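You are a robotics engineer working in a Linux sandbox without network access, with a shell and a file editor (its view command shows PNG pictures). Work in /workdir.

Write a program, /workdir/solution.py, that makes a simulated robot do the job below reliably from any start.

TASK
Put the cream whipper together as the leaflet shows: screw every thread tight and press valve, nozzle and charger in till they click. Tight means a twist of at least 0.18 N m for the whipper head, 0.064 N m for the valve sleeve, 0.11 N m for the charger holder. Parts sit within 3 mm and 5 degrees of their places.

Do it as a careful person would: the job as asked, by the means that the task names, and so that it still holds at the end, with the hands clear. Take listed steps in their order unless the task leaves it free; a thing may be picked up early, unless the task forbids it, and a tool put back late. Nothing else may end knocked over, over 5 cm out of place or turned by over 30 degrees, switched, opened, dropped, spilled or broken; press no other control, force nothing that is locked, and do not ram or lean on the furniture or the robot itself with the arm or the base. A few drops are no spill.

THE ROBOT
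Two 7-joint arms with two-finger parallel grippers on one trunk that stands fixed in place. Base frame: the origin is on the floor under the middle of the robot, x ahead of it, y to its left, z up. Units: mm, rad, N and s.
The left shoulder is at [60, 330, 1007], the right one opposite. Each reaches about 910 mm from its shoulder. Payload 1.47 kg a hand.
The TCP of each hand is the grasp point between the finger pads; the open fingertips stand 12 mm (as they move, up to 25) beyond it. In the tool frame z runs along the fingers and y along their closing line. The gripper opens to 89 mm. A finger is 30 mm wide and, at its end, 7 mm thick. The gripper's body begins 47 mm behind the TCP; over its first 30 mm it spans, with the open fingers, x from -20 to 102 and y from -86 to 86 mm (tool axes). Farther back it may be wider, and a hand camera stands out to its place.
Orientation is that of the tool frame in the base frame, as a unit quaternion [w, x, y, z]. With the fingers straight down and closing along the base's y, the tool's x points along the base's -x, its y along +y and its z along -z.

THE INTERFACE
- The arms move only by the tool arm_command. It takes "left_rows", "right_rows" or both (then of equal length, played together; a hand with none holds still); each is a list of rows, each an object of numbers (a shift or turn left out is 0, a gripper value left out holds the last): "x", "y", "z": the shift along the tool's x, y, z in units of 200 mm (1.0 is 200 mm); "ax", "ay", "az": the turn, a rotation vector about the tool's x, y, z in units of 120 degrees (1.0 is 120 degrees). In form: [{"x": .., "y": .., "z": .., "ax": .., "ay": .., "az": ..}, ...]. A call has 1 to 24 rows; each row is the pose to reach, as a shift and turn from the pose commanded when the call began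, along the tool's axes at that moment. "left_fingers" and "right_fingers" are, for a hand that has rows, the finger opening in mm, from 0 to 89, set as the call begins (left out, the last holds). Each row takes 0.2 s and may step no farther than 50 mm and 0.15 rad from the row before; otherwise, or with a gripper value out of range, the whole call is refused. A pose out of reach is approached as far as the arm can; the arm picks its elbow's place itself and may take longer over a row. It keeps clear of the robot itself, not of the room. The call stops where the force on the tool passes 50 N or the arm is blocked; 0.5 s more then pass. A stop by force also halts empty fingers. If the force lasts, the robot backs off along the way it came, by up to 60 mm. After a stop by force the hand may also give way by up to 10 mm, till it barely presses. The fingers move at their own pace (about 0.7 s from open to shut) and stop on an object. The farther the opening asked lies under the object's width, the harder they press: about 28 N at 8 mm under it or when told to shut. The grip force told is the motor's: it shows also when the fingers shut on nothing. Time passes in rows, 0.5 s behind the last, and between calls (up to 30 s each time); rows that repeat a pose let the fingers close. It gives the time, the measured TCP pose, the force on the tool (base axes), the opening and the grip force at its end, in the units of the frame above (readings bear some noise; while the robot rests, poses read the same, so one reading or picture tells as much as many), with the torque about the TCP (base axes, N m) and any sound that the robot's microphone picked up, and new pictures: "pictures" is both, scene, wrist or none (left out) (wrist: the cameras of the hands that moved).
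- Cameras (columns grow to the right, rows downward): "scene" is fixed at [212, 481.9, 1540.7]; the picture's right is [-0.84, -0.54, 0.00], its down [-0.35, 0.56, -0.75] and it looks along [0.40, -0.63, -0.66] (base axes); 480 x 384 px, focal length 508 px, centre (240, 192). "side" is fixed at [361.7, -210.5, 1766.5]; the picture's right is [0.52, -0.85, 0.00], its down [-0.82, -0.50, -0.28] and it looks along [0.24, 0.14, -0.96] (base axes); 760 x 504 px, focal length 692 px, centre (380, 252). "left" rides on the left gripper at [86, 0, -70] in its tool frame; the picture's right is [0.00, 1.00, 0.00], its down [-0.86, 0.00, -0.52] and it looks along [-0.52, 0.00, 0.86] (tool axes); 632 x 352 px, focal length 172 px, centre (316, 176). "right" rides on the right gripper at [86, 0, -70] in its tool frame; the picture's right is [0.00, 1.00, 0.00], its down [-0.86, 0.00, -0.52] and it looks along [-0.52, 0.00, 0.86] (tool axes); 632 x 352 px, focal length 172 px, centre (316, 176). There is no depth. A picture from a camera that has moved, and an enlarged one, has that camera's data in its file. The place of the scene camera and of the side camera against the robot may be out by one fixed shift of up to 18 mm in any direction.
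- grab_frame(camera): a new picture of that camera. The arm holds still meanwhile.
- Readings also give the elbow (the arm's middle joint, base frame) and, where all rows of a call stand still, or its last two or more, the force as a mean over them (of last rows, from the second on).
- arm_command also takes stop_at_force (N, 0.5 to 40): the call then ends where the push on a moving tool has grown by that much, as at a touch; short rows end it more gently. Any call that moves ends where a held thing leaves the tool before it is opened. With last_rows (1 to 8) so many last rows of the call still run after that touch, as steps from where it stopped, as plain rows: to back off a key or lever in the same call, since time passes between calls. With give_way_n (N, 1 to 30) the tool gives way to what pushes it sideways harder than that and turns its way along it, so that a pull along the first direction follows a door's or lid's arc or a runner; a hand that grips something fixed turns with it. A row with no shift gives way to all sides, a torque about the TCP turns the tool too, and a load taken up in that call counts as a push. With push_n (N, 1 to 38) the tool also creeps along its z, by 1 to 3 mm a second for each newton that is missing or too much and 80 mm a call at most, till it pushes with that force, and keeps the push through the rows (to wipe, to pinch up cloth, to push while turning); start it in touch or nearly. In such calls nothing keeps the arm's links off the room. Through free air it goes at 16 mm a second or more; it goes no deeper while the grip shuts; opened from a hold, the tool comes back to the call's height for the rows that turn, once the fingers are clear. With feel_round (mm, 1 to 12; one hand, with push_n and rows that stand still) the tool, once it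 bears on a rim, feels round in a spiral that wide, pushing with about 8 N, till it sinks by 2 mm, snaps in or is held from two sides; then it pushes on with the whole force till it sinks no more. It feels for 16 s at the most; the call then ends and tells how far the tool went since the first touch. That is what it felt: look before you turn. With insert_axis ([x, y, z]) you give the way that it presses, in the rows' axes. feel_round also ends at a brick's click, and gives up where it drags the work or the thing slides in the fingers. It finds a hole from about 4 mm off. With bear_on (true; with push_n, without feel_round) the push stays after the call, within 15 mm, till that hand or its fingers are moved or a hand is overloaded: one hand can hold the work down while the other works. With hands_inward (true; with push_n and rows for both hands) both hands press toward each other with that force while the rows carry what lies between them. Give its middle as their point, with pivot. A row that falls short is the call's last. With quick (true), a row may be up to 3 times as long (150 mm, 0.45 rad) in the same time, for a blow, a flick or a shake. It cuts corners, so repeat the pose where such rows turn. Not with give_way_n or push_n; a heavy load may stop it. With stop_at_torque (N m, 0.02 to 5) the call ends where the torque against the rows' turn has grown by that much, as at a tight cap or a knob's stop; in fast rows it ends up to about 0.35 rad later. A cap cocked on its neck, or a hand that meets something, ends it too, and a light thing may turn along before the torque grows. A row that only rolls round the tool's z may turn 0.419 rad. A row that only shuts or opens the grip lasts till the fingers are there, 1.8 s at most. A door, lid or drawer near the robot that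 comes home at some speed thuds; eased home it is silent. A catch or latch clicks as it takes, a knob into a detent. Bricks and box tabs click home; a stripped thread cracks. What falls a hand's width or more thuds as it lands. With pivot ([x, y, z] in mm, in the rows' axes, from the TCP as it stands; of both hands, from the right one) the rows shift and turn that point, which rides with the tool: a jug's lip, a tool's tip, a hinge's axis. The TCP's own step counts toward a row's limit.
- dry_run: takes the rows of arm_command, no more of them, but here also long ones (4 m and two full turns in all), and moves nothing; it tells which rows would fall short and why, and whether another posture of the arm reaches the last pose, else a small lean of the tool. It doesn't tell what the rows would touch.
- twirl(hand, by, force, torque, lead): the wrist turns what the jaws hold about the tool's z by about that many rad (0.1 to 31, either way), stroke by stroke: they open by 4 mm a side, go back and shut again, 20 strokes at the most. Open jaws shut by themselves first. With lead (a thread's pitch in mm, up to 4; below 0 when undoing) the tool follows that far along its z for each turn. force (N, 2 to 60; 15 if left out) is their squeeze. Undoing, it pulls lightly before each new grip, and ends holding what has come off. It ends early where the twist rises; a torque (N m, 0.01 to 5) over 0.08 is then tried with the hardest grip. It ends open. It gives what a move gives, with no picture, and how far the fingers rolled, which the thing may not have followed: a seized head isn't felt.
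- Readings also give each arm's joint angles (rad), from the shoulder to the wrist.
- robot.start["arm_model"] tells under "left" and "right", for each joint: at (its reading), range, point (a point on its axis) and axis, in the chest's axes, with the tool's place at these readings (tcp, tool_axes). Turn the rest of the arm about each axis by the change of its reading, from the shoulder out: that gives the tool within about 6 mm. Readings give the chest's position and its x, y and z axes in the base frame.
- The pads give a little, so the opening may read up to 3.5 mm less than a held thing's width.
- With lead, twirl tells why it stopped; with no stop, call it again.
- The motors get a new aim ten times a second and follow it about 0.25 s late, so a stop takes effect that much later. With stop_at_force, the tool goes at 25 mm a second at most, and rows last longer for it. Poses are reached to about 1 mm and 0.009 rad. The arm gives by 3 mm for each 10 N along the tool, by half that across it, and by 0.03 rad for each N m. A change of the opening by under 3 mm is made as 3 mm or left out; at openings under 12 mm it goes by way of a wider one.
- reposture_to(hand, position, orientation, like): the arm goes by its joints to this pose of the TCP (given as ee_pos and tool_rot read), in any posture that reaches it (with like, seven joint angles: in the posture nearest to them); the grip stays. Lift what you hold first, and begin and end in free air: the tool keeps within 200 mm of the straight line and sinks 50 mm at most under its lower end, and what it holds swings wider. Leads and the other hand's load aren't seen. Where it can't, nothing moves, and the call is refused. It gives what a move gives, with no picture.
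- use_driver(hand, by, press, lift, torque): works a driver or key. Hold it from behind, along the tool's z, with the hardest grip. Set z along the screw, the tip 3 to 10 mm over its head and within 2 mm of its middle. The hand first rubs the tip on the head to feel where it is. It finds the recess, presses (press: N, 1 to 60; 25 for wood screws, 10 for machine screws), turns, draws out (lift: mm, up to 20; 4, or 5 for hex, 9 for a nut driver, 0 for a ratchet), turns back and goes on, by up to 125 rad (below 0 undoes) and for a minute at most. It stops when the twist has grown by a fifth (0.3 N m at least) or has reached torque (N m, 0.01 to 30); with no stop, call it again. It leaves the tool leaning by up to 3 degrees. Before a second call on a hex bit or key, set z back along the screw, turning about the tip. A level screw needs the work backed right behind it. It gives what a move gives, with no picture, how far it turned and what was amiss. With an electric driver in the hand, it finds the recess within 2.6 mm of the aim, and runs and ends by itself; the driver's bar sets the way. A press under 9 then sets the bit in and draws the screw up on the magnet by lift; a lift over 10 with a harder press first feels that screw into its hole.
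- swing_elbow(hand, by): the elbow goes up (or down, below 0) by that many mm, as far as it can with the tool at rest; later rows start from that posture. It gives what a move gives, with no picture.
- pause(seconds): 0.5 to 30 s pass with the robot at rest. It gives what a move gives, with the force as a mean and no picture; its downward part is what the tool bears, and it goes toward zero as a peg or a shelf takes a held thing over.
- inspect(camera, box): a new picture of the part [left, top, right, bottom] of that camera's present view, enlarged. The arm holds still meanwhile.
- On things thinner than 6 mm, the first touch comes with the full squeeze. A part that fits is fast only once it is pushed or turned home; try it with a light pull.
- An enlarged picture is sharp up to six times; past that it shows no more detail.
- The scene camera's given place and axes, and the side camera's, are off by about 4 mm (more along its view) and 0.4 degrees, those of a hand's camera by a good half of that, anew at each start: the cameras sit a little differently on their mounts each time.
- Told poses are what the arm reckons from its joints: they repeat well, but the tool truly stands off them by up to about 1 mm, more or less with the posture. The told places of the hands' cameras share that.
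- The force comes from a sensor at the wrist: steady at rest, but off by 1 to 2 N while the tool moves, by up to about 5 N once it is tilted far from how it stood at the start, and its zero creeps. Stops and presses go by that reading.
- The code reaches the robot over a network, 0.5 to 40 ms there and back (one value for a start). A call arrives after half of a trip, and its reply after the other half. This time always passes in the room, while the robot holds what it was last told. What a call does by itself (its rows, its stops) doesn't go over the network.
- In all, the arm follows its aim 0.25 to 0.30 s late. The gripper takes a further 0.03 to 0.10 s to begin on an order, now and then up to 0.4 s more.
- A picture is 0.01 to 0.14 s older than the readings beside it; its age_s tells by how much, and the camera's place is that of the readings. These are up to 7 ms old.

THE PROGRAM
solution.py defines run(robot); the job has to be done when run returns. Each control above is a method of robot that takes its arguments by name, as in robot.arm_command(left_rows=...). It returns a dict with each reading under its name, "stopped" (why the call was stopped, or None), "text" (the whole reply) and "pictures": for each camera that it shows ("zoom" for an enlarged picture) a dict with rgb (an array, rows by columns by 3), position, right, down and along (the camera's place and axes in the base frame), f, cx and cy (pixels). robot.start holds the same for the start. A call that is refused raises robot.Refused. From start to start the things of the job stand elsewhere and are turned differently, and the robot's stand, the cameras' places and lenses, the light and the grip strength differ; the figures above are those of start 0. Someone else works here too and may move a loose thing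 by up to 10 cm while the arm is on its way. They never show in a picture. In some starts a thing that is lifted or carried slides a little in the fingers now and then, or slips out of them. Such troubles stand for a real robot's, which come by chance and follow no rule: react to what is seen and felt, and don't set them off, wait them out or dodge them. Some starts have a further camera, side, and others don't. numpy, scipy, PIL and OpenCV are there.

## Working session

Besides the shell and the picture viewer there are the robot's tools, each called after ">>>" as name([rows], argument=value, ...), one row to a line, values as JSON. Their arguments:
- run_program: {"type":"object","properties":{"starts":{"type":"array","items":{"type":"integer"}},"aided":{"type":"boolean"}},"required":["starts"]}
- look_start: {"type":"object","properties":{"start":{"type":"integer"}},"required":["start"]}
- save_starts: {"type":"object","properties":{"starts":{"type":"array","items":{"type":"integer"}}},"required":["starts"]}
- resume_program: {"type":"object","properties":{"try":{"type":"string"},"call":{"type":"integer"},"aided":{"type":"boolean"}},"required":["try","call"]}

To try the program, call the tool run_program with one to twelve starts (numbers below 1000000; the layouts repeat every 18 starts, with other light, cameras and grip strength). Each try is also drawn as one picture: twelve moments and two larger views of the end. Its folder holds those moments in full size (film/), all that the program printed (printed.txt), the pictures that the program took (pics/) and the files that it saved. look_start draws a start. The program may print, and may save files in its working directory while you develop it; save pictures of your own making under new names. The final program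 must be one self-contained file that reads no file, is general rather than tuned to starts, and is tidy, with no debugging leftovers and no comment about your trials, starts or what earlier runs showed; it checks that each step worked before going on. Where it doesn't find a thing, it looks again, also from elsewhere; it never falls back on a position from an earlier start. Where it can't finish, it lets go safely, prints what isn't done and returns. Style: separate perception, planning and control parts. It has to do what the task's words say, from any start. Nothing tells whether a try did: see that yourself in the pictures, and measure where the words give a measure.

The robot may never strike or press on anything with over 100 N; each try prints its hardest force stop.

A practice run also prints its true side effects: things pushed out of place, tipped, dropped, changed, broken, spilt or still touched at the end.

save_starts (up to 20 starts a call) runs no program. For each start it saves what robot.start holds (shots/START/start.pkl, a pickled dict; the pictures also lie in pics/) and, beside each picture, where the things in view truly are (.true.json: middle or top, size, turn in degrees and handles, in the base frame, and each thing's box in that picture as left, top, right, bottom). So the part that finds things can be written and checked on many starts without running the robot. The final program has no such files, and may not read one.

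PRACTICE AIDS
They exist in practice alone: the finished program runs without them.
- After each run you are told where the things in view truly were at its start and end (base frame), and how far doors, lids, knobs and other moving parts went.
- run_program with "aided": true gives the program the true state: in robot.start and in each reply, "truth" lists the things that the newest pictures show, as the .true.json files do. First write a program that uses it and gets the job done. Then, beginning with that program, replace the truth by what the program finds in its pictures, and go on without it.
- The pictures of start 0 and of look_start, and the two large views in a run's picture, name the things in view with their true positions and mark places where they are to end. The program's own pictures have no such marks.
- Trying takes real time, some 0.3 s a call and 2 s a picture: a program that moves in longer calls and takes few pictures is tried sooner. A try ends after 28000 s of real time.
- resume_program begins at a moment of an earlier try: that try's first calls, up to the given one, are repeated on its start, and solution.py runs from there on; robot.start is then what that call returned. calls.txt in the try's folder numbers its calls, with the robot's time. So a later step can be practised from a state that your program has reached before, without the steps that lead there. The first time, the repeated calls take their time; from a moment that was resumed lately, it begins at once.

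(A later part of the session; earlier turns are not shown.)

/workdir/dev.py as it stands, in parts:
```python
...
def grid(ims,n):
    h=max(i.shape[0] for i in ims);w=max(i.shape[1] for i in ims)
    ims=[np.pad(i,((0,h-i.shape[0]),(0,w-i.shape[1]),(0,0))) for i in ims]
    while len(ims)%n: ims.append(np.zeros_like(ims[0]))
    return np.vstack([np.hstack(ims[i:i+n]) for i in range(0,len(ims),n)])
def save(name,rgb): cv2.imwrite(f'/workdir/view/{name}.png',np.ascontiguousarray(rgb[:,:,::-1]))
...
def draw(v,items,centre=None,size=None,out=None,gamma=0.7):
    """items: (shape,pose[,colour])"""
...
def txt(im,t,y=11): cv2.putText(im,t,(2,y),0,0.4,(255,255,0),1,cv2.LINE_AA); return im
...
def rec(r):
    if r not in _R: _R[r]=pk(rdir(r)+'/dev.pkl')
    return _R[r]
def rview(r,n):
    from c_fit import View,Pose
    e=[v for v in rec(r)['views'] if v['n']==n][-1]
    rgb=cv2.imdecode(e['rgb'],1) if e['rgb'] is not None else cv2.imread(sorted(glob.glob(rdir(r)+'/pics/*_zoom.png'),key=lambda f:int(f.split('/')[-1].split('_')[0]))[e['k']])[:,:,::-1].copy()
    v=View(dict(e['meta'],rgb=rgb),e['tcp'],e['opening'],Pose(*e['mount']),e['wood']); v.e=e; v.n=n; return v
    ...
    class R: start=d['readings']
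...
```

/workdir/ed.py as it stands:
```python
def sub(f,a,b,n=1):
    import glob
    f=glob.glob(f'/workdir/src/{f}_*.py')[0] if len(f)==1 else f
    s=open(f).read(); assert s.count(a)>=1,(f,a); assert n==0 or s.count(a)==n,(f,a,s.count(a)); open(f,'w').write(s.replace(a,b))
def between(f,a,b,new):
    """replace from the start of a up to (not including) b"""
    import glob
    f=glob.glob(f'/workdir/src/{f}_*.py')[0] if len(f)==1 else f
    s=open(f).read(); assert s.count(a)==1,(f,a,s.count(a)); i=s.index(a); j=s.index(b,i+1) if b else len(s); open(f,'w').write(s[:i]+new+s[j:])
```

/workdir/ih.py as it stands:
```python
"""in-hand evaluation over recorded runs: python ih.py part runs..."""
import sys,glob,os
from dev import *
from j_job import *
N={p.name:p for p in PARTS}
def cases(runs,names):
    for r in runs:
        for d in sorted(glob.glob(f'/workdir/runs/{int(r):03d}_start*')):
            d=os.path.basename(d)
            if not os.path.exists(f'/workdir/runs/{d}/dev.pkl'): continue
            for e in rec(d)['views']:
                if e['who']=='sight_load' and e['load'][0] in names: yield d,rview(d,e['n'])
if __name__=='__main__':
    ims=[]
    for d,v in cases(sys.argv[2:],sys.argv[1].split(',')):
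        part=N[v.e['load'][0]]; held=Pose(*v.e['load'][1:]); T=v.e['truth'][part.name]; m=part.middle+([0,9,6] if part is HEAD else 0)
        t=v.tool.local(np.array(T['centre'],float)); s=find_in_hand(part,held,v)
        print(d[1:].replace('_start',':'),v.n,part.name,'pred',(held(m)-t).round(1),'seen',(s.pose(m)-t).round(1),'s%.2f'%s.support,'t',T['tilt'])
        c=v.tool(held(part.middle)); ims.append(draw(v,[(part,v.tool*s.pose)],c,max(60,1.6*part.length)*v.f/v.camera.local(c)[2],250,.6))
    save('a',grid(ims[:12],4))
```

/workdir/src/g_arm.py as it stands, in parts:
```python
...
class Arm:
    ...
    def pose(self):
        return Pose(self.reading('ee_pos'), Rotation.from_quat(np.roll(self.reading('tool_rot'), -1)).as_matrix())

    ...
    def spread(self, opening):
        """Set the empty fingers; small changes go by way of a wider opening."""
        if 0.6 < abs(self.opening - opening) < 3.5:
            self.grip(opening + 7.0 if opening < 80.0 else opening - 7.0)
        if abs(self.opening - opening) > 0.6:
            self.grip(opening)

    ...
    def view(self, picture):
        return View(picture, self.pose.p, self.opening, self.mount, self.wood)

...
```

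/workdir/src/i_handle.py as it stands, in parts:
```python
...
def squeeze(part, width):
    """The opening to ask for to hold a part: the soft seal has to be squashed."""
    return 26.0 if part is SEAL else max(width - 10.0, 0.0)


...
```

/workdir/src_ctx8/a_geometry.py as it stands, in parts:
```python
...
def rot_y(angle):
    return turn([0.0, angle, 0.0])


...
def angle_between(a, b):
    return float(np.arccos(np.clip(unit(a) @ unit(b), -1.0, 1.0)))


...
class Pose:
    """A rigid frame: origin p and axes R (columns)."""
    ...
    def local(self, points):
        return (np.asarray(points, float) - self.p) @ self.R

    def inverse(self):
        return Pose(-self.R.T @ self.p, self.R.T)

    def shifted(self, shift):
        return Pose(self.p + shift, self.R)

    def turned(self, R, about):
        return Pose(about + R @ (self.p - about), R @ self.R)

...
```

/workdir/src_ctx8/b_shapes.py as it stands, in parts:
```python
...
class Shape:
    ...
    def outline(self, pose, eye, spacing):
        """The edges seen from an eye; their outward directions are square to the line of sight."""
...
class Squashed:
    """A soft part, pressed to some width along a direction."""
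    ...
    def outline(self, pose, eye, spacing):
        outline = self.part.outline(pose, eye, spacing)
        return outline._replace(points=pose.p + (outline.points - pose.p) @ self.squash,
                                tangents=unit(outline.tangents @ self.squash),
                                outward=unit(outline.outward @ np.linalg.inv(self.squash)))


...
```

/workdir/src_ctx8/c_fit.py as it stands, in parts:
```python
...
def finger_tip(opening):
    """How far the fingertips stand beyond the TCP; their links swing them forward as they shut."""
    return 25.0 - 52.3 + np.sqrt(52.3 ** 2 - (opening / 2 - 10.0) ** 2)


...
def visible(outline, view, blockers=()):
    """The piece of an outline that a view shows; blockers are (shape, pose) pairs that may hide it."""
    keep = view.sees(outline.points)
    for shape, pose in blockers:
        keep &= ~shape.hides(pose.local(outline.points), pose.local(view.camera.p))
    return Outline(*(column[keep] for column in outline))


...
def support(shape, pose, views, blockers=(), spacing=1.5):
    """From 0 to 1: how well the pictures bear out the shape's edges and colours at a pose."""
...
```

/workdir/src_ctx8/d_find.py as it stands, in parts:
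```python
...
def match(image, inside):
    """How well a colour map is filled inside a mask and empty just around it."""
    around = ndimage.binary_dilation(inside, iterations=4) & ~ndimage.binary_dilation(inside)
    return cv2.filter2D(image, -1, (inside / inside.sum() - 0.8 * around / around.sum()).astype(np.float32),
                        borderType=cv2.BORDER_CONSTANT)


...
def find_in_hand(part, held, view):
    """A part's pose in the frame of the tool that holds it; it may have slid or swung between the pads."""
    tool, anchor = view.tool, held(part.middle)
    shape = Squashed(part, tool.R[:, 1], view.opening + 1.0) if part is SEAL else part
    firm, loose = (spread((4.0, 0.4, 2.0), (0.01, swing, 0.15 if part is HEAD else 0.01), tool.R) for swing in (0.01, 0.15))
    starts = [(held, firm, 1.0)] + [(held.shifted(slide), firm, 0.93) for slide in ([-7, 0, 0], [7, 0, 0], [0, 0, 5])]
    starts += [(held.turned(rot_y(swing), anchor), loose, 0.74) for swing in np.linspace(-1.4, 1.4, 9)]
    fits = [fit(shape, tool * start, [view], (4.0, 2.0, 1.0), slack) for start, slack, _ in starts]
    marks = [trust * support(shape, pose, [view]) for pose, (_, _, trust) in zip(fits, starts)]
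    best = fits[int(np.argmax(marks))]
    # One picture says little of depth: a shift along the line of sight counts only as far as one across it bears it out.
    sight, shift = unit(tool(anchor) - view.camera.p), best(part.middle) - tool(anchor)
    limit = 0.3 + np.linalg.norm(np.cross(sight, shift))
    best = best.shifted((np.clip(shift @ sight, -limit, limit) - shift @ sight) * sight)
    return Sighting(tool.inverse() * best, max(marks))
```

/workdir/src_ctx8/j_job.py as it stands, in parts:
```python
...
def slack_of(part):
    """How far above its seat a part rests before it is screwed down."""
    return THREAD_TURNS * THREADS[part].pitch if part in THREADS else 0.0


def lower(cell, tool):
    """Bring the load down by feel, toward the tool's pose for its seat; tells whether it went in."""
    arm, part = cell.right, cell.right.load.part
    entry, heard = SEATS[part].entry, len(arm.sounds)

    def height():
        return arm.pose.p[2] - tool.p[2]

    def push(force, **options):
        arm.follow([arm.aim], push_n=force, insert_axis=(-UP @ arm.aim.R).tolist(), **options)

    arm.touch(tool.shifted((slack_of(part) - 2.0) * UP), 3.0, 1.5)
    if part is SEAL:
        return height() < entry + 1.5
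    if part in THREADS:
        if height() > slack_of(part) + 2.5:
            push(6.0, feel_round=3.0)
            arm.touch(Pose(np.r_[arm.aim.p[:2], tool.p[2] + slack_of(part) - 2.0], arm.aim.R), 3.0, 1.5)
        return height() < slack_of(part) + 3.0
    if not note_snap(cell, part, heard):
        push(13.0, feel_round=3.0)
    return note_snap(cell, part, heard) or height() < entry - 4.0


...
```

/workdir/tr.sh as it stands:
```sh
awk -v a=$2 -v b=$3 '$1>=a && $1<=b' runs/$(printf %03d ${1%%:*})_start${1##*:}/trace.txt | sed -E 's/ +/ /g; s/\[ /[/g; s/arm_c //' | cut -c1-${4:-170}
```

View /workdir/view/a.png

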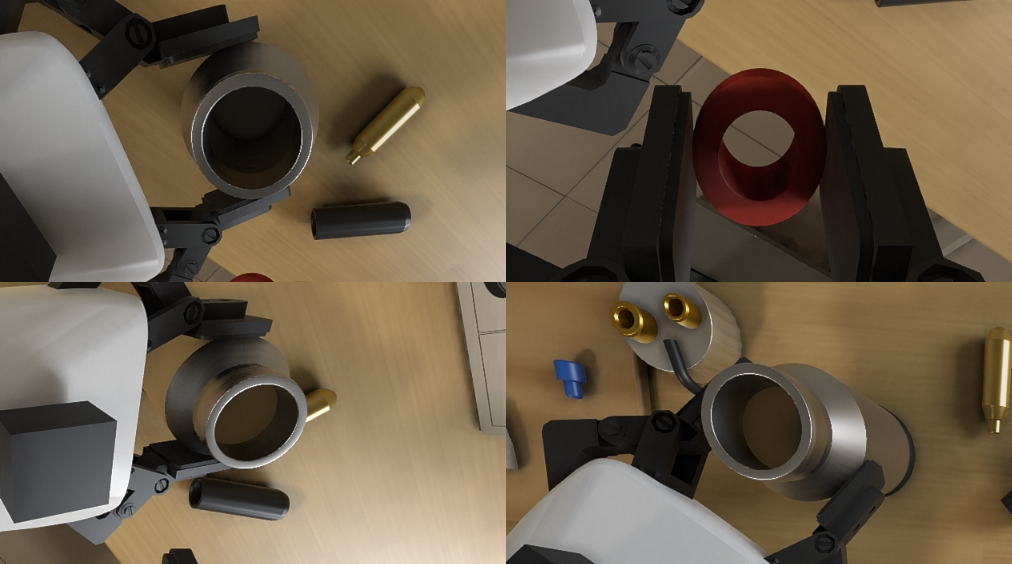

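```bash
cd /workdir; for r in runs/04[1-4]_start*; do n=$(grep -A3 "inhand.*seal" $r/log.txt 2>/dev/null| grep -E "lower" | head -1 | sed 's/.*#\([0-9]*\).*/\1/'); [ -z "$n" ] && continue; s=${r#runs/0}; s=${s/_start/:}; echo -n "$s "; ./tr.sh $s $((n-1)) $((n+1)) 200 | awk '{for(i=1;i<=NF;i++) if($i ~ /^w[0-9]/) printf "%s ",$i}'; grep -A12 "inhand.*seal" $r/log.txt | grep -E "lower|see seal" | head -2 | cut -c12-110 | tr '\n' ' '; echo; done
```

```text
41:18 w26.9/3.3 w26.9/3.2 w53.7/0.1   lower True off [0.5 0.  5.4]   see seal at [ 576.5 -335.6  913. ] tilt2 az1 ERR[-0.5  0.4 -0. ] t0 s1.01 [205, 207] 
41:19 w24.8/4.5 w24.8/4.5 w53.6/0.1   lower True off [0.4 0.5 4.7]   see seal at [ 622.7 -309.   913.7] tilt1 az15 ERR[-1.3 -0.   0.7] t0 s1.01 [273, 275] 
41:20 w25.5/3.6 w25.5/4.1 w53.6/0.0   lower True off [ 0.  -0.3  3.4]   see seal at [ 530.  -379.   912.5] tilt3 az20 ERR[ 0.   1.  -0.5] t0 s1.01 [240, 242] 
41:21 w26.8/3.0 w26.8/3.5 w53.6/0.0   lower True off [-0.3  0.   3.6]   see seal at [ 627.  -304.4  913.2] tilt3 az24 ERR[ 0.  -0.4  0.2] t0 s1.01 [234, 236] 
41:22 w26.9/3.0 w30.5/1.1 w54.3/0.1   lower True off [ 0.3 -0.4  2.8]   see seal at [ 532.4 -380.   913.9] tilt1 az25 ERR[-0.6 -1.   0.9] t0 s1.01 [173, 175] 
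41:23 w27.4/3.0 w27.7/0.0 w53.6/0.1   lower True off [ 0.5 -0.   5. ]   see seal at [ 529.6 -378.6  912.4] tilt3 az29 ERR[-1.4  0.4 -0.6] t0 s1.00 [192, 194] 
41:24 w27.2/3.0 w32.0/0.6 w54.0/0.2   lower True off [ 0.1 -0.9  3.8]   see seal at [ 612.7 -319.   913.3] tilt2 az8 ERR[-0.3  1.   0.3] t0 s1.01 [309, 311] 
41:25 w27.3/3.0 w19.9/0.4 w54.2/0.0   lower True off [0.8 0.4 5.8]   see seal at [ 579.1 -332.9  912.3] tilt2 az-46 ERR[-0.9  0.1 -0.7] t0 s1.01 [225, 227] 
41:27 w26.1/3.3 w25.5/3.6 w53.7/0.1   lower True off [0.4 0.3 2.2]   see seal at [ 583.  -335.7  912.4] tilt1 az-83 ERR[-1.   0.3 -0.6] t0 s1.01 [238, 240] 
41:31 w27.2/3.1 w27.2/2.9 w54.1/0.0   lower True off [-0.  -0.4  3.4]   see seal at [ 627.4 -304.9  914.1] tilt4 az12 ERR[-1.6  1.1  1.1] t0 s1.01 [254, 256] 
41:32 w27.2/3.1 w36.0/24.4 w54.3/0.1   lower True off [-0.  -0.1  2.9]   see seal at [ 628.7 -305.   913.6] tilt1 az-77 ERR[0.7 0.  0.6] t0 s1.01 [295, 298] 
42:36 w27.2/3.4 w30.4/0.1 w53.6/0.0   lower True off [ 0.3 -0.4  4.6]   see seal at [ 580.6 -335.1  913.9] tilt1 az64 ERR[ 0.6 -0.1  0.9] t0 s1.00 [224, 226] 
42:37 w27.0/3.0 w27.0/2.7 w53.6/0.1   lower True off [-0.1 -0.1  4.4]   see seal at [ 626.2 -304.3  914. ] tilt1 az54 ERR[-0.8  0.7  1. ] t0 s1.01 [370, 372] 
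42:39 w26.9/3.1 w26.9/3.1 w53.7/0.0   lower True off [-0.2 -0.6  2.7]   see seal at [ 628.5 -303.3  913.3] tilt3 az40 ERR[-0.5  0.7  0.3] t0 s1.00 [243, 245] 
43:41 w25.8/3.7 w25.8/3.8 w25.8/3.6   lower False off [ 0.4 -0.3  6.4]   lower False off [ 0.4 -0.4  6.3] 
43:42 w27.2/2.7 w31.6/5.8 w26.0/0.1   lower False off [ 0.5 -0.2  6.4]   see seal at [ 654.1 -238.7  913. ] tilt2 az12 ERR[-0.9  0.3 -0. ] t0 s1.01 [622, 625] 
44:44 w26.9/2.8 w26.9/2.7 w53.6/0.1   lower True off [0.1 0.1 1.3]   see seal at [ 627.1 -289.9  912.2] tilt1 az11 ERR[-0.9  1.1 -0.8] t0 s1.00 [292, 294] 
44:45 w27.6/2.6 w26.9/0.0 w54.0/0.0   lower True off [ 0.5 -0.3  5.9]   see seal at [ 584.  -319.2  913.7] tilt2 az7 ERR[ 0.  -0.2  0.7] t0 s1.01 [256, 258] 
44:46 w27.2/2.7 w27.2/2.5 w54.0/0.0   lower True off [ 0.1 -0.4  2.9]   see seal at [ 579.5 -337.   913.1] tilt2 az29 ERR[-0.5 -1.   0.1] t0 s1.00 [376, 378] 
44:47 w25.6/4.3 w25.6/3.9 w54.1/0.1   lower True off [0.1 0.4 5.3]   see seal at [ 579.2 -335.7  912.8] tilt1 az-2 ERR[ 0.2  0.3 -0.2] t0 s1.01 [292, 294] 
44:48 w27.1/3.0 w27.7/2.8 w54.1/0.1   lower True off [0.4 0.3 4.1]   see seal at [ 627.6 -292.7  914. ] tilt3 az-72 ERR[0.6 0.3 1. ] t0 s1.01 [292, 294] 
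44:49 w25.9/3.7 w25.9/3.9 w53.8/0.1   lower True off [0.5 0.1 5.4]   see seal at [ 626.3 -288.8  912.7] tilt2 az17 ERR[-0.7  0.2 -0.3] t0 s1.01 [251, 253] 
44:50 w27.1/3.3 w27.1/3.5 w54.0/0.1   lower True off [-0.2 -0.2  4.6]   see seal at [ 629.9 -290.3  913.7] tilt1 az46 ERR[-0.1 -0.3  0.7] t0 s1.01 [275, 277] 
44:51 w26.8/3.2 w29.6/27.1 w54.0/0.1   lower True off [-0.1 -0.3  3.2]   see seal at [ 579.7 -333.1  913.2] tilt3 az-17 ERR[0.7 0.9 0.2] t0 s1.01 [197, 199] 
44:52 w27.2/2.8 w29.2/5.0 w54.3/0.1   lower True off [ 0.4 -0.5  4.3]   see seal at [ 627.5 -291.   913.4] tilt1 az37 ERR[-0.5 -1.   0.4] t0 s1.01 [232, 234] 
44:53 w25.5/4.0 w25.5/3.7 w54.5/0.0   lower True off [0.  0.2 3.1]   see seal at [ 577.  -336.6  912.5] tilt2 az14 ERR[-0.  -0.6 -0.5] t0 s1.01 [196, 198] 
44:54 w26.7/3.4 w26.7/2.5 w53.7/0.0   lower True off [0.6 0.2 5.5]   see seal at [ 584.2 -325.9  913.2] tilt1 az7 ERR[0.2 0.1 0.2] t0 s1.01 [239, 241] 
44:55 w27.5/2.1 w28.8/0.5 w54.4/0.1   lower True off [0.3 0.3 3.3]   see seal NONE [282, 284] 
```

```bash
cd /workdir; python - <<'EOF'
from ed import *
sub('i',"return 26.0 if part is SEAL","return 23.5 if part is SEAL")
EOF
python ih.py sleeve 44 43
```

```text
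44:44 419 sleeve pred [ 1.  -0.  -0.2] seen [0.8 0.  0.2] s0.48 t 0
44:45 489 sleeve pred [ 0.6 -0.2  0. ] seen [-0.5 -0.2  0.2] s0.53 t 1
44:47 443 sleeve pred [-0.   0.5 -0.5] seen [-0.6  0.5 -0.3] s0.50 t 0
44:48 429 sleeve pred [0.2 0.2 0.9] seen [-1.1  0.3  1.1] s0.50 t 0
44:49 395 sleeve pred [-0.7 -0.2  0.2] seen [-0.9 -0.2  1. ] s0.55 t 0
44:50 424 sleeve pred [ 1.9 -0.8 13.5] seen [-8.3 -0.7 12.5] s0.30 t 45
44:52 377 sleeve pred [ 1.2 -0.1 -0.2] seen [-0.8 -0.2 -0.1] s0.45 t 1
44:53 391 sleeve pred [-0.7 -0.4  1.9] seen [-1.5 -0.4  0.6] s0.53 t 3
44:54 394 sleeve pred [0.1 0.4 0.6] seen [-0.7  0.3  0.7] s0.45 t 0
43:41 554 sleeve pred [-0.  -0.1  0.8] seen [-0.3 -0.1  1.1] s0.42 t 0
43:42 785 sleeve pred [ 0.4 -0.4  1.5] seen [-1.  -0.4  1.6] s0.46 t 1
```

View /workdir/view/a.png

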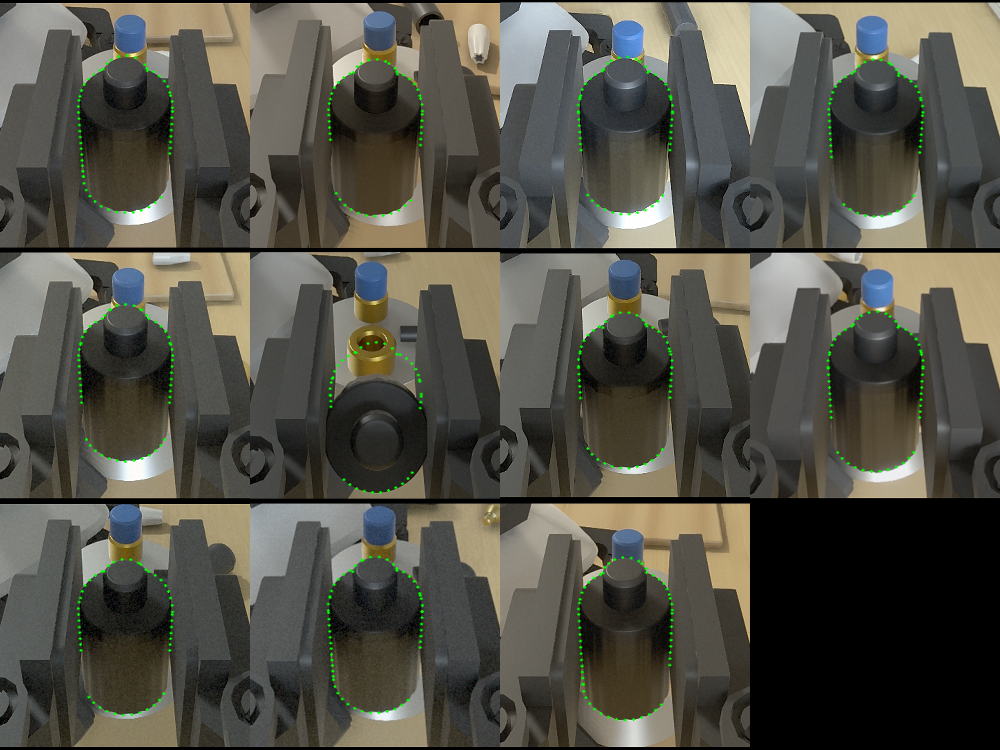

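```bash
cd /workdir; for p in seal head valve sleeve nozzle charger holder; do echo "== $p"; python ih.py $p 41 42 43 44 | awk '{print}' | python -c "
import sys,re
for l in sys.stdin:
    m=re.match(r'(\S+) (\d+) \w+ pred \[(.*?)\] seen \[(.*?)\] s(\S+) t (\d+)',l)
    import numpy as np
    e=np.linalg.norm([float(x) for x in m[4].split()]); p=np.linalg.norm([float(x) for x in m[3].split()]); t=int(m[6]); t=min(t,180-t)
    print(m[5][1:]+('' if e<2.2 and p<3 and t<6 else '(%s#%s p%.0f e%.1f t%d)'%(m[1],m[2],p,e,t)),end=' ')
print()"; done
```

```text
== seal
.95 .95 .94 .94 .95 .93 .95 .94 .93 .95 .96 .95 .95 .95 .95 .95(43:41#399 p2 e2.4 t0) .93 .95 .93 .95 .95 .96 .94 .94 .95 .95 .95 .93 .95 
== head
.71 .81 .73 .82 .73 .71 .77 .64 .72 .78 .77 .78 .66 .69(44:44#308 p3 e1.4 t2) .75 .67 .72 .78 .75 .75 .61 .73 .59 .71 .78 
== valve
.69 .60 .67 .63 .60 .67 .69 .60 .61 .70(41:31#360 p2 e2.4 t0) .65 .63 .61 .61 .64 .69 .74(44:48#403 p2 e3.4 t1) .69 .67 .64 .60 .59 .62 
== sleeve
.58 .42 .47 .44 .50(41:22#303 p1 e2.3 t1) .53 .53 .55 .55(41:31#392 p3 e2.4 t0) .50 .42 .46 .48 .53 .50 .50 .55 .30(44:50#424 p14 e15.0 t45) .45 .53 .45 
== nozzle
.54 .53 .65 .50 .37(41:22#383 p3 e3.7 t0) .53 .33(41:27#526 p5 e1.7 t2) .40(41:27#545 p4 e4.4 t4) .49 .40(41:31#480 p2 e2.0 t17) .57 .50 .37 .50 .25 .73 .46 .50 .48 .61 .43 
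== charger
.80 .74 .88 .84 .76 .75 .74 .78 .91 .81 .77 .77(44:44#530 p1 e2.2 t0) .74 .92 .82 .75 .75 .84 .75 
== holder
.60 .60 .57 .56 .67 .59 .50(41:27#613 p14 e9.1 t6) .61(41:27#621 p8 e5.8 t3) .59 .56 .53 .54 .63 .61 .62 .58 .60(44:44#844 p1 e2.4 t0) .58 .46 .57 .65 .61 .54 .49(44:54#569 p12 e5.7 t1) .54(44:54#578 p6 e5.3 t0) .55(44:54#587 p5 e5.0 t1) 
```

```bash
cd /workdir; cat > ih3.py <<'EOF'
"""in-hand pictures of odd cases"""
import sys
from dev import *
from j_job import *
import ih,time
ims=[]
for d,v in ih.cases(sys.argv[2:],sys.argv[1].split(',')):
    part=ih.N[v.e['load'][0]]; held=Pose(*v.e['load'][1:]); T=v.e['truth'][part.name]; m=part.middle+([0,9,6] if part is HEAD else 0)
    t0=time.time(); t=v.tool.local(np.array(T['centre'],float)); s=find_in_hand(part,held,v); t0=time.time()-t0
    tt=min(T['tilt'],180-T['tilt']); st=np.degrees(angle_between((v.tool*s.pose).z,UP))
    if np.linalg.norm(s.pose(m)-t)>2.6 or np.linalg.norm(held(m)-t)>4 or s.support<.42 or tt>5 or abs(st-tt)>5:
        print(d[1:].replace('_start',':'),v.n,part.name,'pred',(held(m)-t).round(1),'seen',(s.pose(m)-t).round(1),'s%.2f'%s.support,'t',T['tilt'],'seen t%.0f'%st,'%.1fs'%t0)
        c=v.tool(held(part.middle)); ims.append(txt(draw(v,[(part,v.tool*s.pose)],c,max(60,1.6*part.length)*v.f/v.camera.local(c)[2],250,.6),d[1:]+' %d'%v.n))
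save('a',grid(ims[:16],4))
EOF
python ih3.py valve,sleeve,nozzle,holder,charger 41 42 43 44
```

```text
41:22 383 nozzle pred [-0.3 -0.3  2.7] seen [-2.2 -0.4  3. ] s0.37 t 0 seen t0 0.1s
41:27 526 nozzle pred [ 4.3 -0.2 -1.4] seen [ 0.5 -0.2 -1.6] s0.33 t 2 seen t0 0.1s
41:27 545 nozzle pred [0.2 0.6 3.8] seen [-3.2  0.6  2.9] s0.40 t 4 seen t0 0.1s
41:27 613 holder pred [ -0.1  -0.5 -14.3] seen [ 2.4 -0.3 -8.8] s0.50 t 6 seen t0 0.3s
41:27 621 holder pred [ 2.5  0.4 -8. ] seen [ 2.3  0.6 -5.3] s0.61 t 3 seen t0 0.3s
41:31 480 nozzle pred [-1.3 -1.1  1. ] seen [-1.4 -1.1  1. ] s0.40 t 17 seen t0 0.1s
43:42 869 nozzle pred [-0.1 -0.2  2.1] seen [-1.1 -0.   1.8] s0.37 t 1 seen t0 0.1s
44:45 573 nozzle pred [-0.6  0.3 -0.6] seen [-0.9  0.4 -0.3] s0.25 t 1 seen t0 0.1s
44:48 403 valve pred [0.1 0.5 2. ] seen [-2.6  0.5  2.1] s0.74 t 1 seen t0 0.1s
44:50 424 sleeve pred [ 1.9 -0.8 13.5] seen [-8.3 -0.7 12.5] s0.30 t 45 seen t0 0.2s
44:54 569 holder pred [10.9 -0.3 -3.9] seen [ 4.  -0.6 -4. ] s0.49 t 1 seen t0 0.3s
44:54 578 holder pred [ 3.5 -0.9 -4.5] seen [ 3.3 -1.  -4. ] s0.54 t 0 seen t0 0.2s
44:54 587 holder pred [ 3.4 -0.3 -4.3] seen [ 3.1 -0.3 -3.9] s0.55 t 1 seen t0 0.2s
```

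View /workdir/view/a.png

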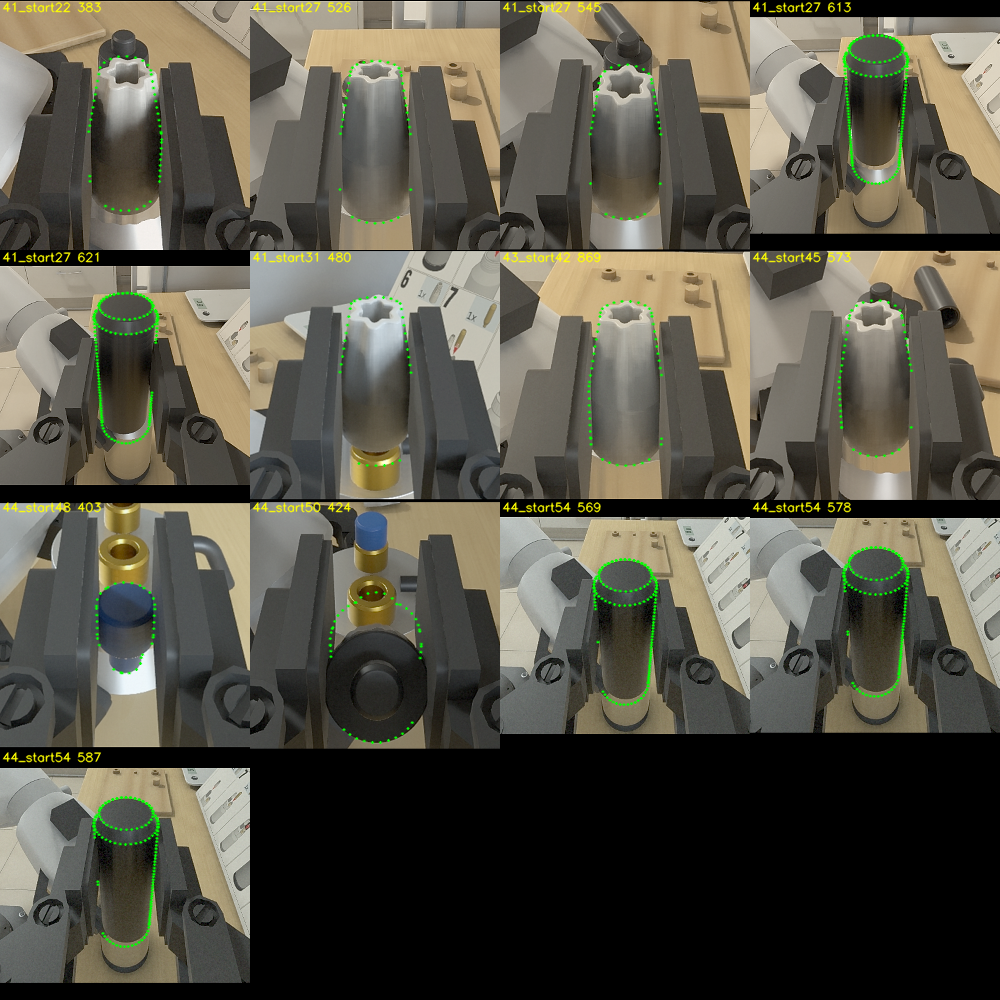

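```bash
cd /workdir; cat > ih4.py <<'EOF'
import sys,time
from dev import *
from j_job import *
import ih
def wide(part,held,view):
    tool, anchor = view.tool, held(part.middle)
    shape = Squashed(part, tool.R[:, 1], view.opening + 1.0) if part is SEAL else part
    firm, loose = (spread((4.0, 0.4, 4.0), (0.01, swing, 0.15 if part is HEAD else 0.01), tool.R) for swing in (0.01, 0.15))
    out=[]
    for sw in [None]+list(np.linspace(-1.4,1.4,9)):
        for x in (-14,-7,0,7,14):
            for z in (-12,0,12):
                st=held.turned(rot_y(sw or 0), anchor).shifted([x,0,z])
                f=fit(shape,tool*st,[view],(4.,2.,1.),firm if sw is None else loose)
                out.append((support(shape,f,[view]),sw is None,f))
    return out
if __name__=='__main__':
  ims=[]
  for d,v in ih.cases(sys.argv[2:],sys.argv[1].split(',')):
    part=ih.N[v.e['load'][0]]; held=Pose(*v.e['load'][1:]); T=v.e['truth'][part.name]; m=part.middle+([0,9,6] if part is HEAD else 0)
    t=v.tool.local(np.array(T['centre'],float)); s=find_in_hand(part,held,v); t0=time.time(); o=wide(part,held,v); t0=time.time()-t0
    def D(f): return '%s t%.0f'%(((v.tool.inverse()*f)(m)-t).round(0)[[0,2]],np.degrees(angle_between(f.z,UP)))
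    a=max((x for x in o if x[1]),key=lambda x:x[0]); b=max((x for x in o if not x[1]),key=lambda x:x[0])
    print(d[1:].replace('_start',':'),v.n,'T',T['tilt'],'old s%.2f'%s.support,D(v.tool*s.pose),'| firm x%.2f'%(a[0]/s.support),D(a[2]),'| loose x%.2f'%(b[0]/s.support),D(b[2]),'%.0fs'%t0,flush=True)
EOF
(python ih4.py sleeve,holder 41 43 44 > /tmp/a.txt &  python ih4.py nozzle,valve 41 43 44 > /tmp/b.txt; wait); cat /tmp/a.txt | sed 's/  */ /g'
```

```text
41:18 347 T 0 old s0.58 [-1. 0.] t0 | firm x1.03 [-3. 2.] t0 | loose x1.03 [-6. 7.] t80 2s
41:18 495 T 0 old s0.60 [-0. 1.] t0 | firm x1.00 [-0. 1.] t0 | loose x1.05 [ 7. -15.] t49 3s
41:19 415 T 0 old s0.42 [-0. 0.] t0 | firm x1.00 [-1. 1.] t0 | loose x1.09 [ 1. -2.] t79 2s
41:19 555 T 0 old s0.60 [-1. 1.] t0 | firm x1.00 [-1. 1.] t0 | loose x1.06 [ 8. -17.] t53 3s
41:20 364 T 0 old s0.47 [ 0. -1.] t0 | firm x1.03 [-2. 2.] t0 | loose x1.37 [ 6. -2.] t51 2s
41:20 507 T 0 old s0.57 [-0. 0.] t0 | firm x1.00 [-0. 0.] t0 | loose x1.09 [ 9. -18.] t51 3s
41:21 352 T 1 old s0.44 [-1. 1.] t0 | firm x1.00 [-2. 2.] t0 | loose x1.24 [ 8. -10.] t84 2s
41:21 493 T 0 old s0.56 [-0. 1.] t0 | firm x1.00 [-0. 1.] t0 | loose x1.16 [ 9. -16.] t50 3s
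41:22 303 T 1 old s0.50 [-2. 1.] t0 | firm x1.01 [-2. 2.] t0 | loose x1.29 [4. 0.] t50 2s
41:22 451 T 0 old s0.67 [-0. 0.] t0 | firm x1.00 [-0. 0.] t0 | loose x1.01 [-0. 0.] t0 3s
41:24 431 T 0 old s0.53 [-0. 0.] t0 | firm x0.96 [-1. 1.] t0 | loose x1.05 [ 9. -10.] t81 2s
41:24 581 T 0 old s0.59 [-0. 1.] t0 | firm x1.00 [-0. 1.] t0 | loose x1.06 [ 6. -14.] t48 3s
41:25 497 T 0 old s0.53 [ 0. -0.] t0 | firm x1.00 [-3. 4.] t0 | loose x1.17 [ 6. -1.] t51 2s
41:27 450 T 0 old s0.55 [-0. -1.] t0 | firm x1.00 [-1. 1.] t0 | loose x1.13 [ 6. -2.] t51 2s
41:27 613 T 6 old s0.50 [ 2. -9.] t0 | firm x1.06 [ 3. -9.] t0 | loose x1.36 [ 19. -25.] t74 3s
41:27 621 T 3 old s0.61 [ 2. -5.] t0 | firm x0.93 [ 1. -3.] t0 | loose x1.07 [ 17. -21.] t73 3s
41:31 392 T 0 old s0.55 [0. 2.] t0 | firm x1.01 [-1. 3.] t0 | loose x1.00 [-0. 3.] t0 2s
41:31 549 T 0 old s0.59 [1. 1.] t0 | firm x1.00 [1. 1.] t0 | loose x1.06 [ 9. -16.] t52 3s
41:32 425 T 0 old s0.50 [-1. 1.] t0 | firm x1.02 [-2. 2.] t0 | loose x1.28 [4. 1.] t51 2s
41:32 566 T 0 old s0.56 [0. 0.] t0 | firm x1.00 [ 0. -0.] t0 | loose x1.10 [ 9. -17.] t53 3s
43:41 554 T 0 old s0.42 [-0. 1.] t0 | firm x1.00 [-1. 2.] t0 | loose x1.32 [5. 1.] t49 2s
43:41 688 T 0 old s0.53 [0. 0.] t0 | firm x1.00 [0. 0.] t0 | loose x1.28 [ 7. -14.] t49 3s
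43:42 785 T 1 old s0.46 [-1. 2.] t0 | firm x1.00 [-2. 2.] t0 | loose x1.07 [ 5. -1.] t38 2s
43:42 925 T 0 old s0.54 [-1. -0.] t0 | firm x1.00 [-1. 0.] t0 | loose x1.26 [20. 14.] t59 3s
44:44 419 T 0 old s0.48 [1. 0.] t0 | firm x0.98 [-1. 2.] t0 | loose x1.39 [ 6. -0.] t50 2s
44:44 696 T 0 old s0.63 [0. 2.] t0 | firm x1.00 [0. 2.] t0 | loose x1.01 [ 9. -16.] t51 3s
44:44 704 T 0 old s0.61 [-0. 2.] t0 | firm x1.01 [-1. 2.] t0 | loose x1.05 [ 8. -16.] t51 3s
44:44 712 T 1 old s0.62 [1. 1.] t1 | firm x1.00 [-0. 2.] t1 | loose x1.04 [ 9. -16.] t51 3s
44:44 735 T 1 old s0.58 [0. 1.] t0 | firm x1.00 [-1. 2.] t0 | loose x1.00 [0. 1.] t1 3s
44:44 844 T 0 old s0.60 [-1. 2.] t0 | firm x1.00 [-1. 3.] t0 | loose x1.04 [ 9. -16.] t52 3s
44:45 489 T 1 old s0.53 [-1. 0.] t0 | firm x1.00 [-2. 2.] t0 | loose x1.10 [ 8. -11.] t80 2s
44:45 632 T 0 old s0.58 [-1. -0.] t0 | firm x1.00 [-1. -0.] t0 | loose x1.16 [ 6. -15.] t48 3s
44:47 443 T 0 old s0.50 [-1. -0.] t0 | firm x1.03 [-3. 2.] t0 | loose x1.20 [ 5. -1.] t51 2s
44:47 577 T 3 old s0.46 [-1. 1.] t0 | firm x1.31 [ 2. -6.] t0 | loose x1.33 [ 7. -16.] t53 3s
44:48 429 T 0 old s0.50 [-1. 1.] t0 | firm x1.01 [-2. 1.] t0 | loose x1.30 [ 5. -0.] t51 2s
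44:48 572 T 0 old s0.57 [-0. 1.] t0 | firm x1.01 [ 3. -4.] t0 | loose x1.18 [21. 16.] t61 3s
44:49 395 T 0 old s0.55 [-1. 1.] t0 | firm x1.00 [-2. 2.] t0 | loose x1.21 [5. 0.] t51 2s
44:49 541 T 0 old s0.65 [-1. 0.] t0 | firm x1.00 [-1. 1.] t0 | loose x1.00 [-1. 1.] t0 3s
44:50 424 T 45 old s0.30 [-8. 13.] t0 | firm x1.13 [-12. 15.] t0 | loose x2.62 [-0. -1.] t42 2s
44:52 377 T 1 old s0.45 [-1. -0.] t0 | firm x1.00 [-1. 0.] t0 | loose x1.29 [ 9. -11.] t82 2s
44:52 531 T 0 old s0.61 [-1. -0.] t0 | firm x1.00 [-1. -0.] t0 | loose x1.02 [ 6. -15.] t50 3s
44:53 391 T 3 old s0.53 [-1. 1.] t0 | firm x1.00 [-2. 1.] t0 | loose x1.09 [-5. 5.] t76 2s
44:53 533 T 0 old s0.54 [-0. 0.] t0 | firm x1.07 [ 2. -4.] t0 | loose x1.13 [ 7. -15.] t49 3s
44:54 394 T 0 old s0.45 [-1. 1.] t0 | firm x1.00 [-1. 1.] t0 | loose x1.22 [ 8. -10.] t84 2s
44:54 569 T 1 old s0.49 [ 4. -4.] t0 | firm x1.05 [ 14. -20.] t0 | loose x1.47 [24. 9.] t57 3s
44:54 578 T 0 old s0.54 [ 3. -4.] t0 | firm x0.99 [ 13. -21.] t0 | loose x1.26 [ 9. -18.] t55 3s
44:54 587 T 1 old s0.55 [ 3. -4.] t0 | firm x0.98 [ 13. -20.] t0 | loose x1.24 [ 11. -18.] t59 3s
```

```bash
cd /workdir; cat /tmp/b.txt | sed 's/  */ /g' | awk '{ if ($0 ~ /loose x1\.[2-9]/ || $0 ~ /loose x2/ || $0 ~ /firm x1\.[1-9]/ || $0 ~/T 17/) print }'; wc -l /tmp/b.txt
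```

```text
41:21 326 T 0 old s0.63 [-1. 1.] t0 | firm x1.00 [-3. 4.] t0 | loose x1.22 [-1. 11.] t40 1s
41:21 439 T 1 old s0.50 [-0. 0.] t0 | firm x1.07 [ 7. -14.] t0 | loose x1.38 [ 6. -11.] t18 1s
41:22 277 T 0 old s0.60 [-1. 0.] t0 | firm x0.99 [-4. 2.] t0 | loose x1.38 [ -2. -14.] t40 1s
41:22 383 T 0 old s0.37 [-2. 3.] t0 | firm x1.00 [-3. 4.] t0 | loose x2.12 [-0. 15.] t57 1s
41:27 526 T 2 old s0.33 [ 0. -2.] t0 | firm x1.00 [ 1. -2.] t0 | loose x1.21 [-1. -1.] t38 1s
41:31 473 T 0 old s0.49 [0. 1.] t0 | firm x0.99 [-0. 1.] t0 | loose x1.23 [ 6. 14.] t40 1s
41:31 480 T 17 old s0.40 [-1. 1.] t0 | firm x1.03 [-2. 3.] t0 | loose x1.32 [ 3. 14.] t61 1s
41:32 398 T 0 old s0.65 [-1. -0.] t0 | firm x1.00 [-4. 3.] t0 | loose x1.24 [-5. 14.] t41 1s
43:41 632 T 1 old s0.50 [ 0. -0.] t0 | firm x1.03 [ 8. -12.] t0 | loose x1.20 [ 8. -1.] t62 1s
43:42 731 T 4 old s0.61 [-1. 1.] t0 | firm x1.03 [-3. 3.] t0 | loose x1.24 [-7. 13.] t40 1s
43:42 869 T 1 old s0.37 [-1. 2.] t0 | firm x1.00 [-1. 2.] t0 | loose x1.22 [-2. 2.] t41 1s
44:44 393 T 4 old s0.61 [-0. 2.] t0 | firm x1.04 [-3. 4.] t0 | loose x1.27 [-6. 15.] t41 1s
44:45 573 T 1 old s0.25 [-1. -0.] t0 | firm x0.98 [-1. 0.] t0 | loose x1.21 [4. 9.] t41 1s
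44:48 518 T 0 old s0.46 [0. 1.] t0 | firm x1.00 [0. 1.] t0 | loose x1.31 [ 2. 13.] t41 1s
44:49 485 T 0 old s0.50 [0. 0.] t0 | firm x1.14 [ 3. -2.] t0 | loose x1.01 [0. 1.] t0 1s
44:51 338 T 0 old s0.64 [-1. -0.] t0 | firm x1.02 [-3. 3.] t0 | loose x1.30 [-5. 13.] t37 1s
44:52 470 T 1 old s0.48 [-0. -0.] t0 | firm x1.00 [-1. 0.] t0 | loose x1.20 [-1. 12.] t61 1s
44:53 364 T 1 old s0.59 [-2. 1.] t0 | firm x0.99 [-4. 3.] t0 | loose x1.24 [-7. 14.] t61 1s
44:54 369 T 3 old s0.62 [-1. 1.] t0 | firm x0.96 [-4. 4.] t0 | loose x1.37 [-3. 11.] t43 1s
44 /tmp/b.txt
```

```bash
cd /workdir; python lg.py 44 50 415 470 | cut -c1-170; ./tr.sh 44:50 418 432 200
```

```text
== 044_start50
416  confirm sleeve at [610. -76.7 790.9] tilt90 az-172 ERR[ 0. -0.7 -0.1] t90
420  holds w21.6 f21.4
420  route 4 8s [602.4 -77.6 831.8] [ 622.1 -380.3 993.4]
423  whipper s0.28 head at [ 636.8 -288.9 920.1] tilt0 az-94 ERR[-0.2 1.1 0.1] t0 dyaw-0
424  inhand s0.30 sleeve at [ 623.2 -365.6 976.5] tilt0 az-109 ERR[ 0.2 12.4 -8.5] t45 moved [-10.2 0.1 -0.9] 0.0deg 424
428  lower True off [ 0.2 -1. 3.3]
436  see sleeve at [ 626.6 -278.6 941.5] tilt8 az-95 ERR[ 3.6 15.4 -8.5] t72 s0.63 [433, 436]
436  whipper s0.64 head at [ 637.6 -290.7 920.1] tilt0 az-94 ERR[ 0.6 -0.7 0.1] t0 dyaw-0
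444 >> Setback: the sleeve cannot be grasped.
449  see sleeve at [ 626.2 -280.9 942. ] tilt9 az-94 ERR[ 3.2 13.1 -8. ] t72 s0.83 [446, 449]
449 >> Setback: the sleeve cannot be grasped.
453  see sleeve at [ 625.8 -281.9 942. ] tilt9 az-94 ERR[ 2.8 12.1 -8. ] t72 s0.83 [451, 453]
453 >> Setback: the sleeve cannot be grasped.
457  see sleeve at [ 625.5 -282.2 942.1] tilt9 az-94 ERR[ 2.5 11.8 -7.9] t72 s0.81 [455, 457]
457 >> Setback: the sleeve cannot be grasped.
457 END real 1109s cpu 235s
418 663.5 r touch<pick<fit_next p[602.6 -77.5 807.6] b188 l1 dq0.61 F[-0.2 0.1 -0.5] Tz0.030 w35.3/0.0 
419 664.6 r grip<pick<fit_next p[602.7 -77.5 807.5] b188 l1 dq0.61 F[-0.4 0.3 -0.5] Tz0.020 w21.6/21.6 
420 665.8 r go<pick<fit_next p[602.4 -77.5 831.5] b188 l1 dq0.63 F[0.4 0.2 -0.5] Tz0.010 w21.6/21.4 
421 676.7 r travel<put_on<fit_next p[731.9 -292. 906.8] b86 l15 dq0.34 F[0.2 -0.9 -0.3] Tz0.020 w21.1/24.2 
422 680.6 r travel<put_on<fit_next p[622. -381. 994.1] b86 l89 dq0.84 F[3.7 -1.1 0.1] Tz0.580 w21.1/23.9 
425 683.1 r go<put_on<fit_next p[627.8 -288. 994.8] b86 l89 dq0.90 F[3.7 -1.2 -0.4] Tz0.590 w21.1/24.9 
426 686.4 r touch<lower<put_on p[627.8 -288.2 978.2] b86 l89 dq0.88 F[4. -1.2 0.1] Tz0.590 w21.1/24.6 the force on the tool changed by as much as was asked 
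427 690.2 r push<lower<put_on p[628. -288.7 967. ] b86 l89 dq0.87 F[3.4 -1.7 0.8] Tz0.570 w21.1/24.5 it sank and bears again, or is held from two sides [[0.3, -0.9, -11.1]]
428 690.9 r touch<lower<put_on p[628. -288.8 966.9] b86 l89 dq0.87 F[3.5 -1.6 2.8] Tz0.590 w21.1/24.7 
429 691.9 r grip<let_go<put_on p[628. -288.9 966. ] b86 l89 dq0.87 F[3.7 -1.4 0.1] Tz0.590 w34.1/0.1 
430 693.2 r go<let_go<put_on p[624.8 -334.5 966.2] b86 l89 dq0.84 F[3.9 -1.4 -0.6] Tz0.620 w34.1/0.1 
431 698.2 r travel<examine<fit_next p[552.7 -382.4 1028.8] b5 l17 dq0.81 F[-0.3 -0.4 0. ] Tz0.030 w34.1/0.1 
432 699.8 r repos reposture<straighten<travel p[552.6 -382.6 1028.9] b6 l17 dq0.00 F[0.3 0.3 -0.1] Tz0.000 w34.1/0.0 
```

```bash
cd /workdir; cat > t6.py <<'EOF'
from dev import *
from j_job import *
import ih4,ih
ims=[]
for r,n in (('041_start22',383),('044_start50',424),('041_start31',480),('044_start54',569),('041_start27',613),('041_start21',439),('044_start44',419),('041_start22',277)):
    v=rview(r,n); part=ih.N[v.e['load'][0]]; held=Pose(*v.e['load'][1:]); o=ih4.wide(part,held,v); s,_,f=max(o,key=lambda x:x[0])
    w=part.outline(f,v.camera.p,1.5); vis=len(visible(w,v).points)/len(w.points)
    h=v.tool.inverse()*f
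    print(r,n,part.name,'s%.2f vis %.2f'%(s,vis),'anchor',h(GRIP_ZONES[part].height*UP).round(0),'was',held(GRIP_ZONES[part].height*UP).round(0))
    c=v.tool(held(part.middle)); ims.append(draw(v,[(part,f)],c,max(60,1.6*part.length)*v.f/v.camera.local(c)[2],250,.6))
save('a',grid(ims,4))
EOF
python t6.py
```

```text
041_start22 383 nozzle s0.79 vis 1.00 anchor [-4.  0. 37.] was [-9.  0. 18.]
044_start50 424 sleeve s0.78 vis 0.59 anchor [-12.  -0.   5.] was [-11.   0.  17.]
041_start31 480 nozzle s0.52 vis 1.00 anchor [-3. -0. 37.] was [-9.  0. 15.]
044_start54 569 holder s0.72 vis 1.00 anchor [ 6. -0. 30.] was [-8. -0. 16.]
041_start27 613 holder s0.69 vis 0.62 anchor [12.  0.  2.] was [-7.  0. 14.]
041_start21 439 nozzle s0.69 vis 0.54 anchor [-2.  0.  4.] was [-9. -0. 17.]
044_start44 419 sleeve s0.67 vis 1.00 anchor [-5.  0. 18.] was [-12.  -0.  16.]
041_start22 277 valve s0.83 vis 0.60 anchor [-14.  -0.   2.] was [-11.   0.  20.]
```

View /workdir/view/a.png

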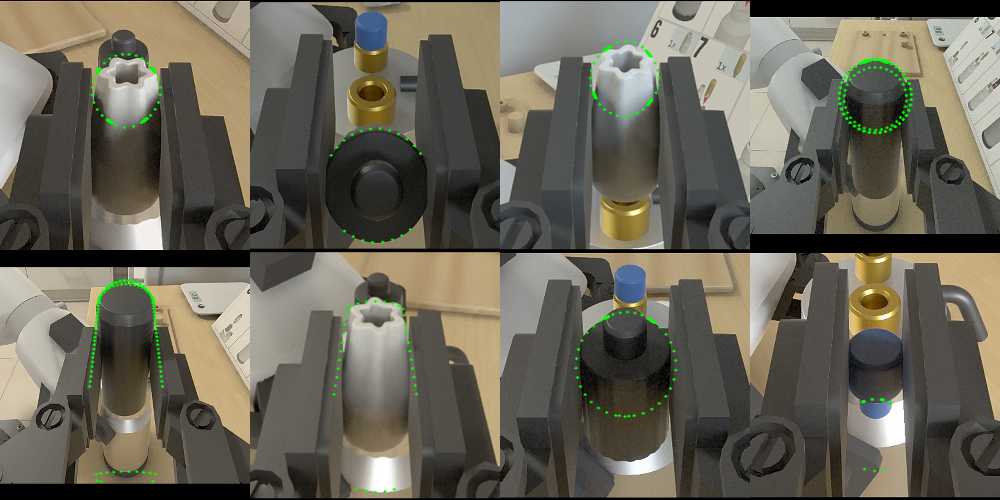

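```bash
cd /workdir; cat > e2.py <<'EOF'
from ed import *
between('d','    starts = [(held, firm, 1.0)]','    best = fits[','''    swung = [held.turned(rot_y(swing), anchor) for swing in np.linspace(-1.4, 1.4, 9)]
    starts = [(held, firm, 1.0)] + [(held.shifted(slide), firm, 0.93) for slide in ([-7, 0, 0], [7, 0, 0], [0, 0, 5])]
    starts += [(pose.shifted([x, 0, z]), loose, 0.6 if x or z else 0.74)
               for pose, x, z in itertools.product(swung, (0, -8, 8), (0, -11, 11))]
    fits = [fit(shape, tool * start, [view], (4.0, 2.0, 1.0), slack) for start, slack, _ in starts]

    def is_pinched(pose):
        axis = tool.local(pose(np.linspace(0.0, 2.0, 9)[:, None] * part.middle))
        return np.any((np.abs(axis[:, 0]) < 17.0) & (axis[:, 2] < finger_tip(view.opening) + 2.0))

    marks = [trust * is_pinched(pose) * support(shape, pose, [view]) for pose, (_, _, trust) in zip(fits, starts)]
''')
sub('j',"return height() < slack_of(part) + 3.0","return height() < slack_of(part) + 4.5")
EOF
python e2.py; (python ih3.py valve,sleeve,nozzle,holder,charger,head,seal 41 42 43 44 > /tmp/a.txt 2>&1 &) ; cat > t7.py <<'EOF'
from dev import *
from j_job import *
r='044_start50'; ims=[]
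for n in (433,436,446,449):
    v=rview(r,n); T=v.e['truth']['valve sleeve' if 'valve sleeve' in v.e['truth'] else 'sleeve']; c=np.array(T['centre'],float); print(T)
    f=[x for x in rec(r)['fits'] if n in x[2]][-1]
    ims.append(draw(v,[(SLEEVE,Pose(*f[3]))],c,110*v.f/v.camera.local(c)[2],250,.6))
save('b',grid(ims,4))
EOF
python t7.py
```

```text
{'name': 'valve sleeve', 'centre': [623.0, -294.0, 950.0], 'size': [22.0, 22.0, 36.0], 'yaw': -46.0, 'tilt': 72, 'foot_top_z': [931.0, 970.0], 'n': 433}
{'name': 'valve sleeve', 'centre': [623.0, -294.0, 950.0], 'size': [22.0, 22.0, 36.0], 'yaw': -46.0, 'tilt': 72, 'foot_top_z': [931.0, 970.0], 'n': 436}
{'name': 'valve sleeve', 'centre': [623.0, -294.0, 950.0], 'size': [22.0, 22.0, 36.0], 'yaw': -47.0, 'tilt': 72, 'foot_top_z': [931.0, 970.0], 'n': 446}
{'name': 'valve sleeve', 'centre': [623.0, -294.0, 950.0], 'size': [22.0, 22.0, 36.0], 'yaw': -47.0, 'tilt': 72, 'foot_top_z': [931.0, 970.0], 'n': 449}
```

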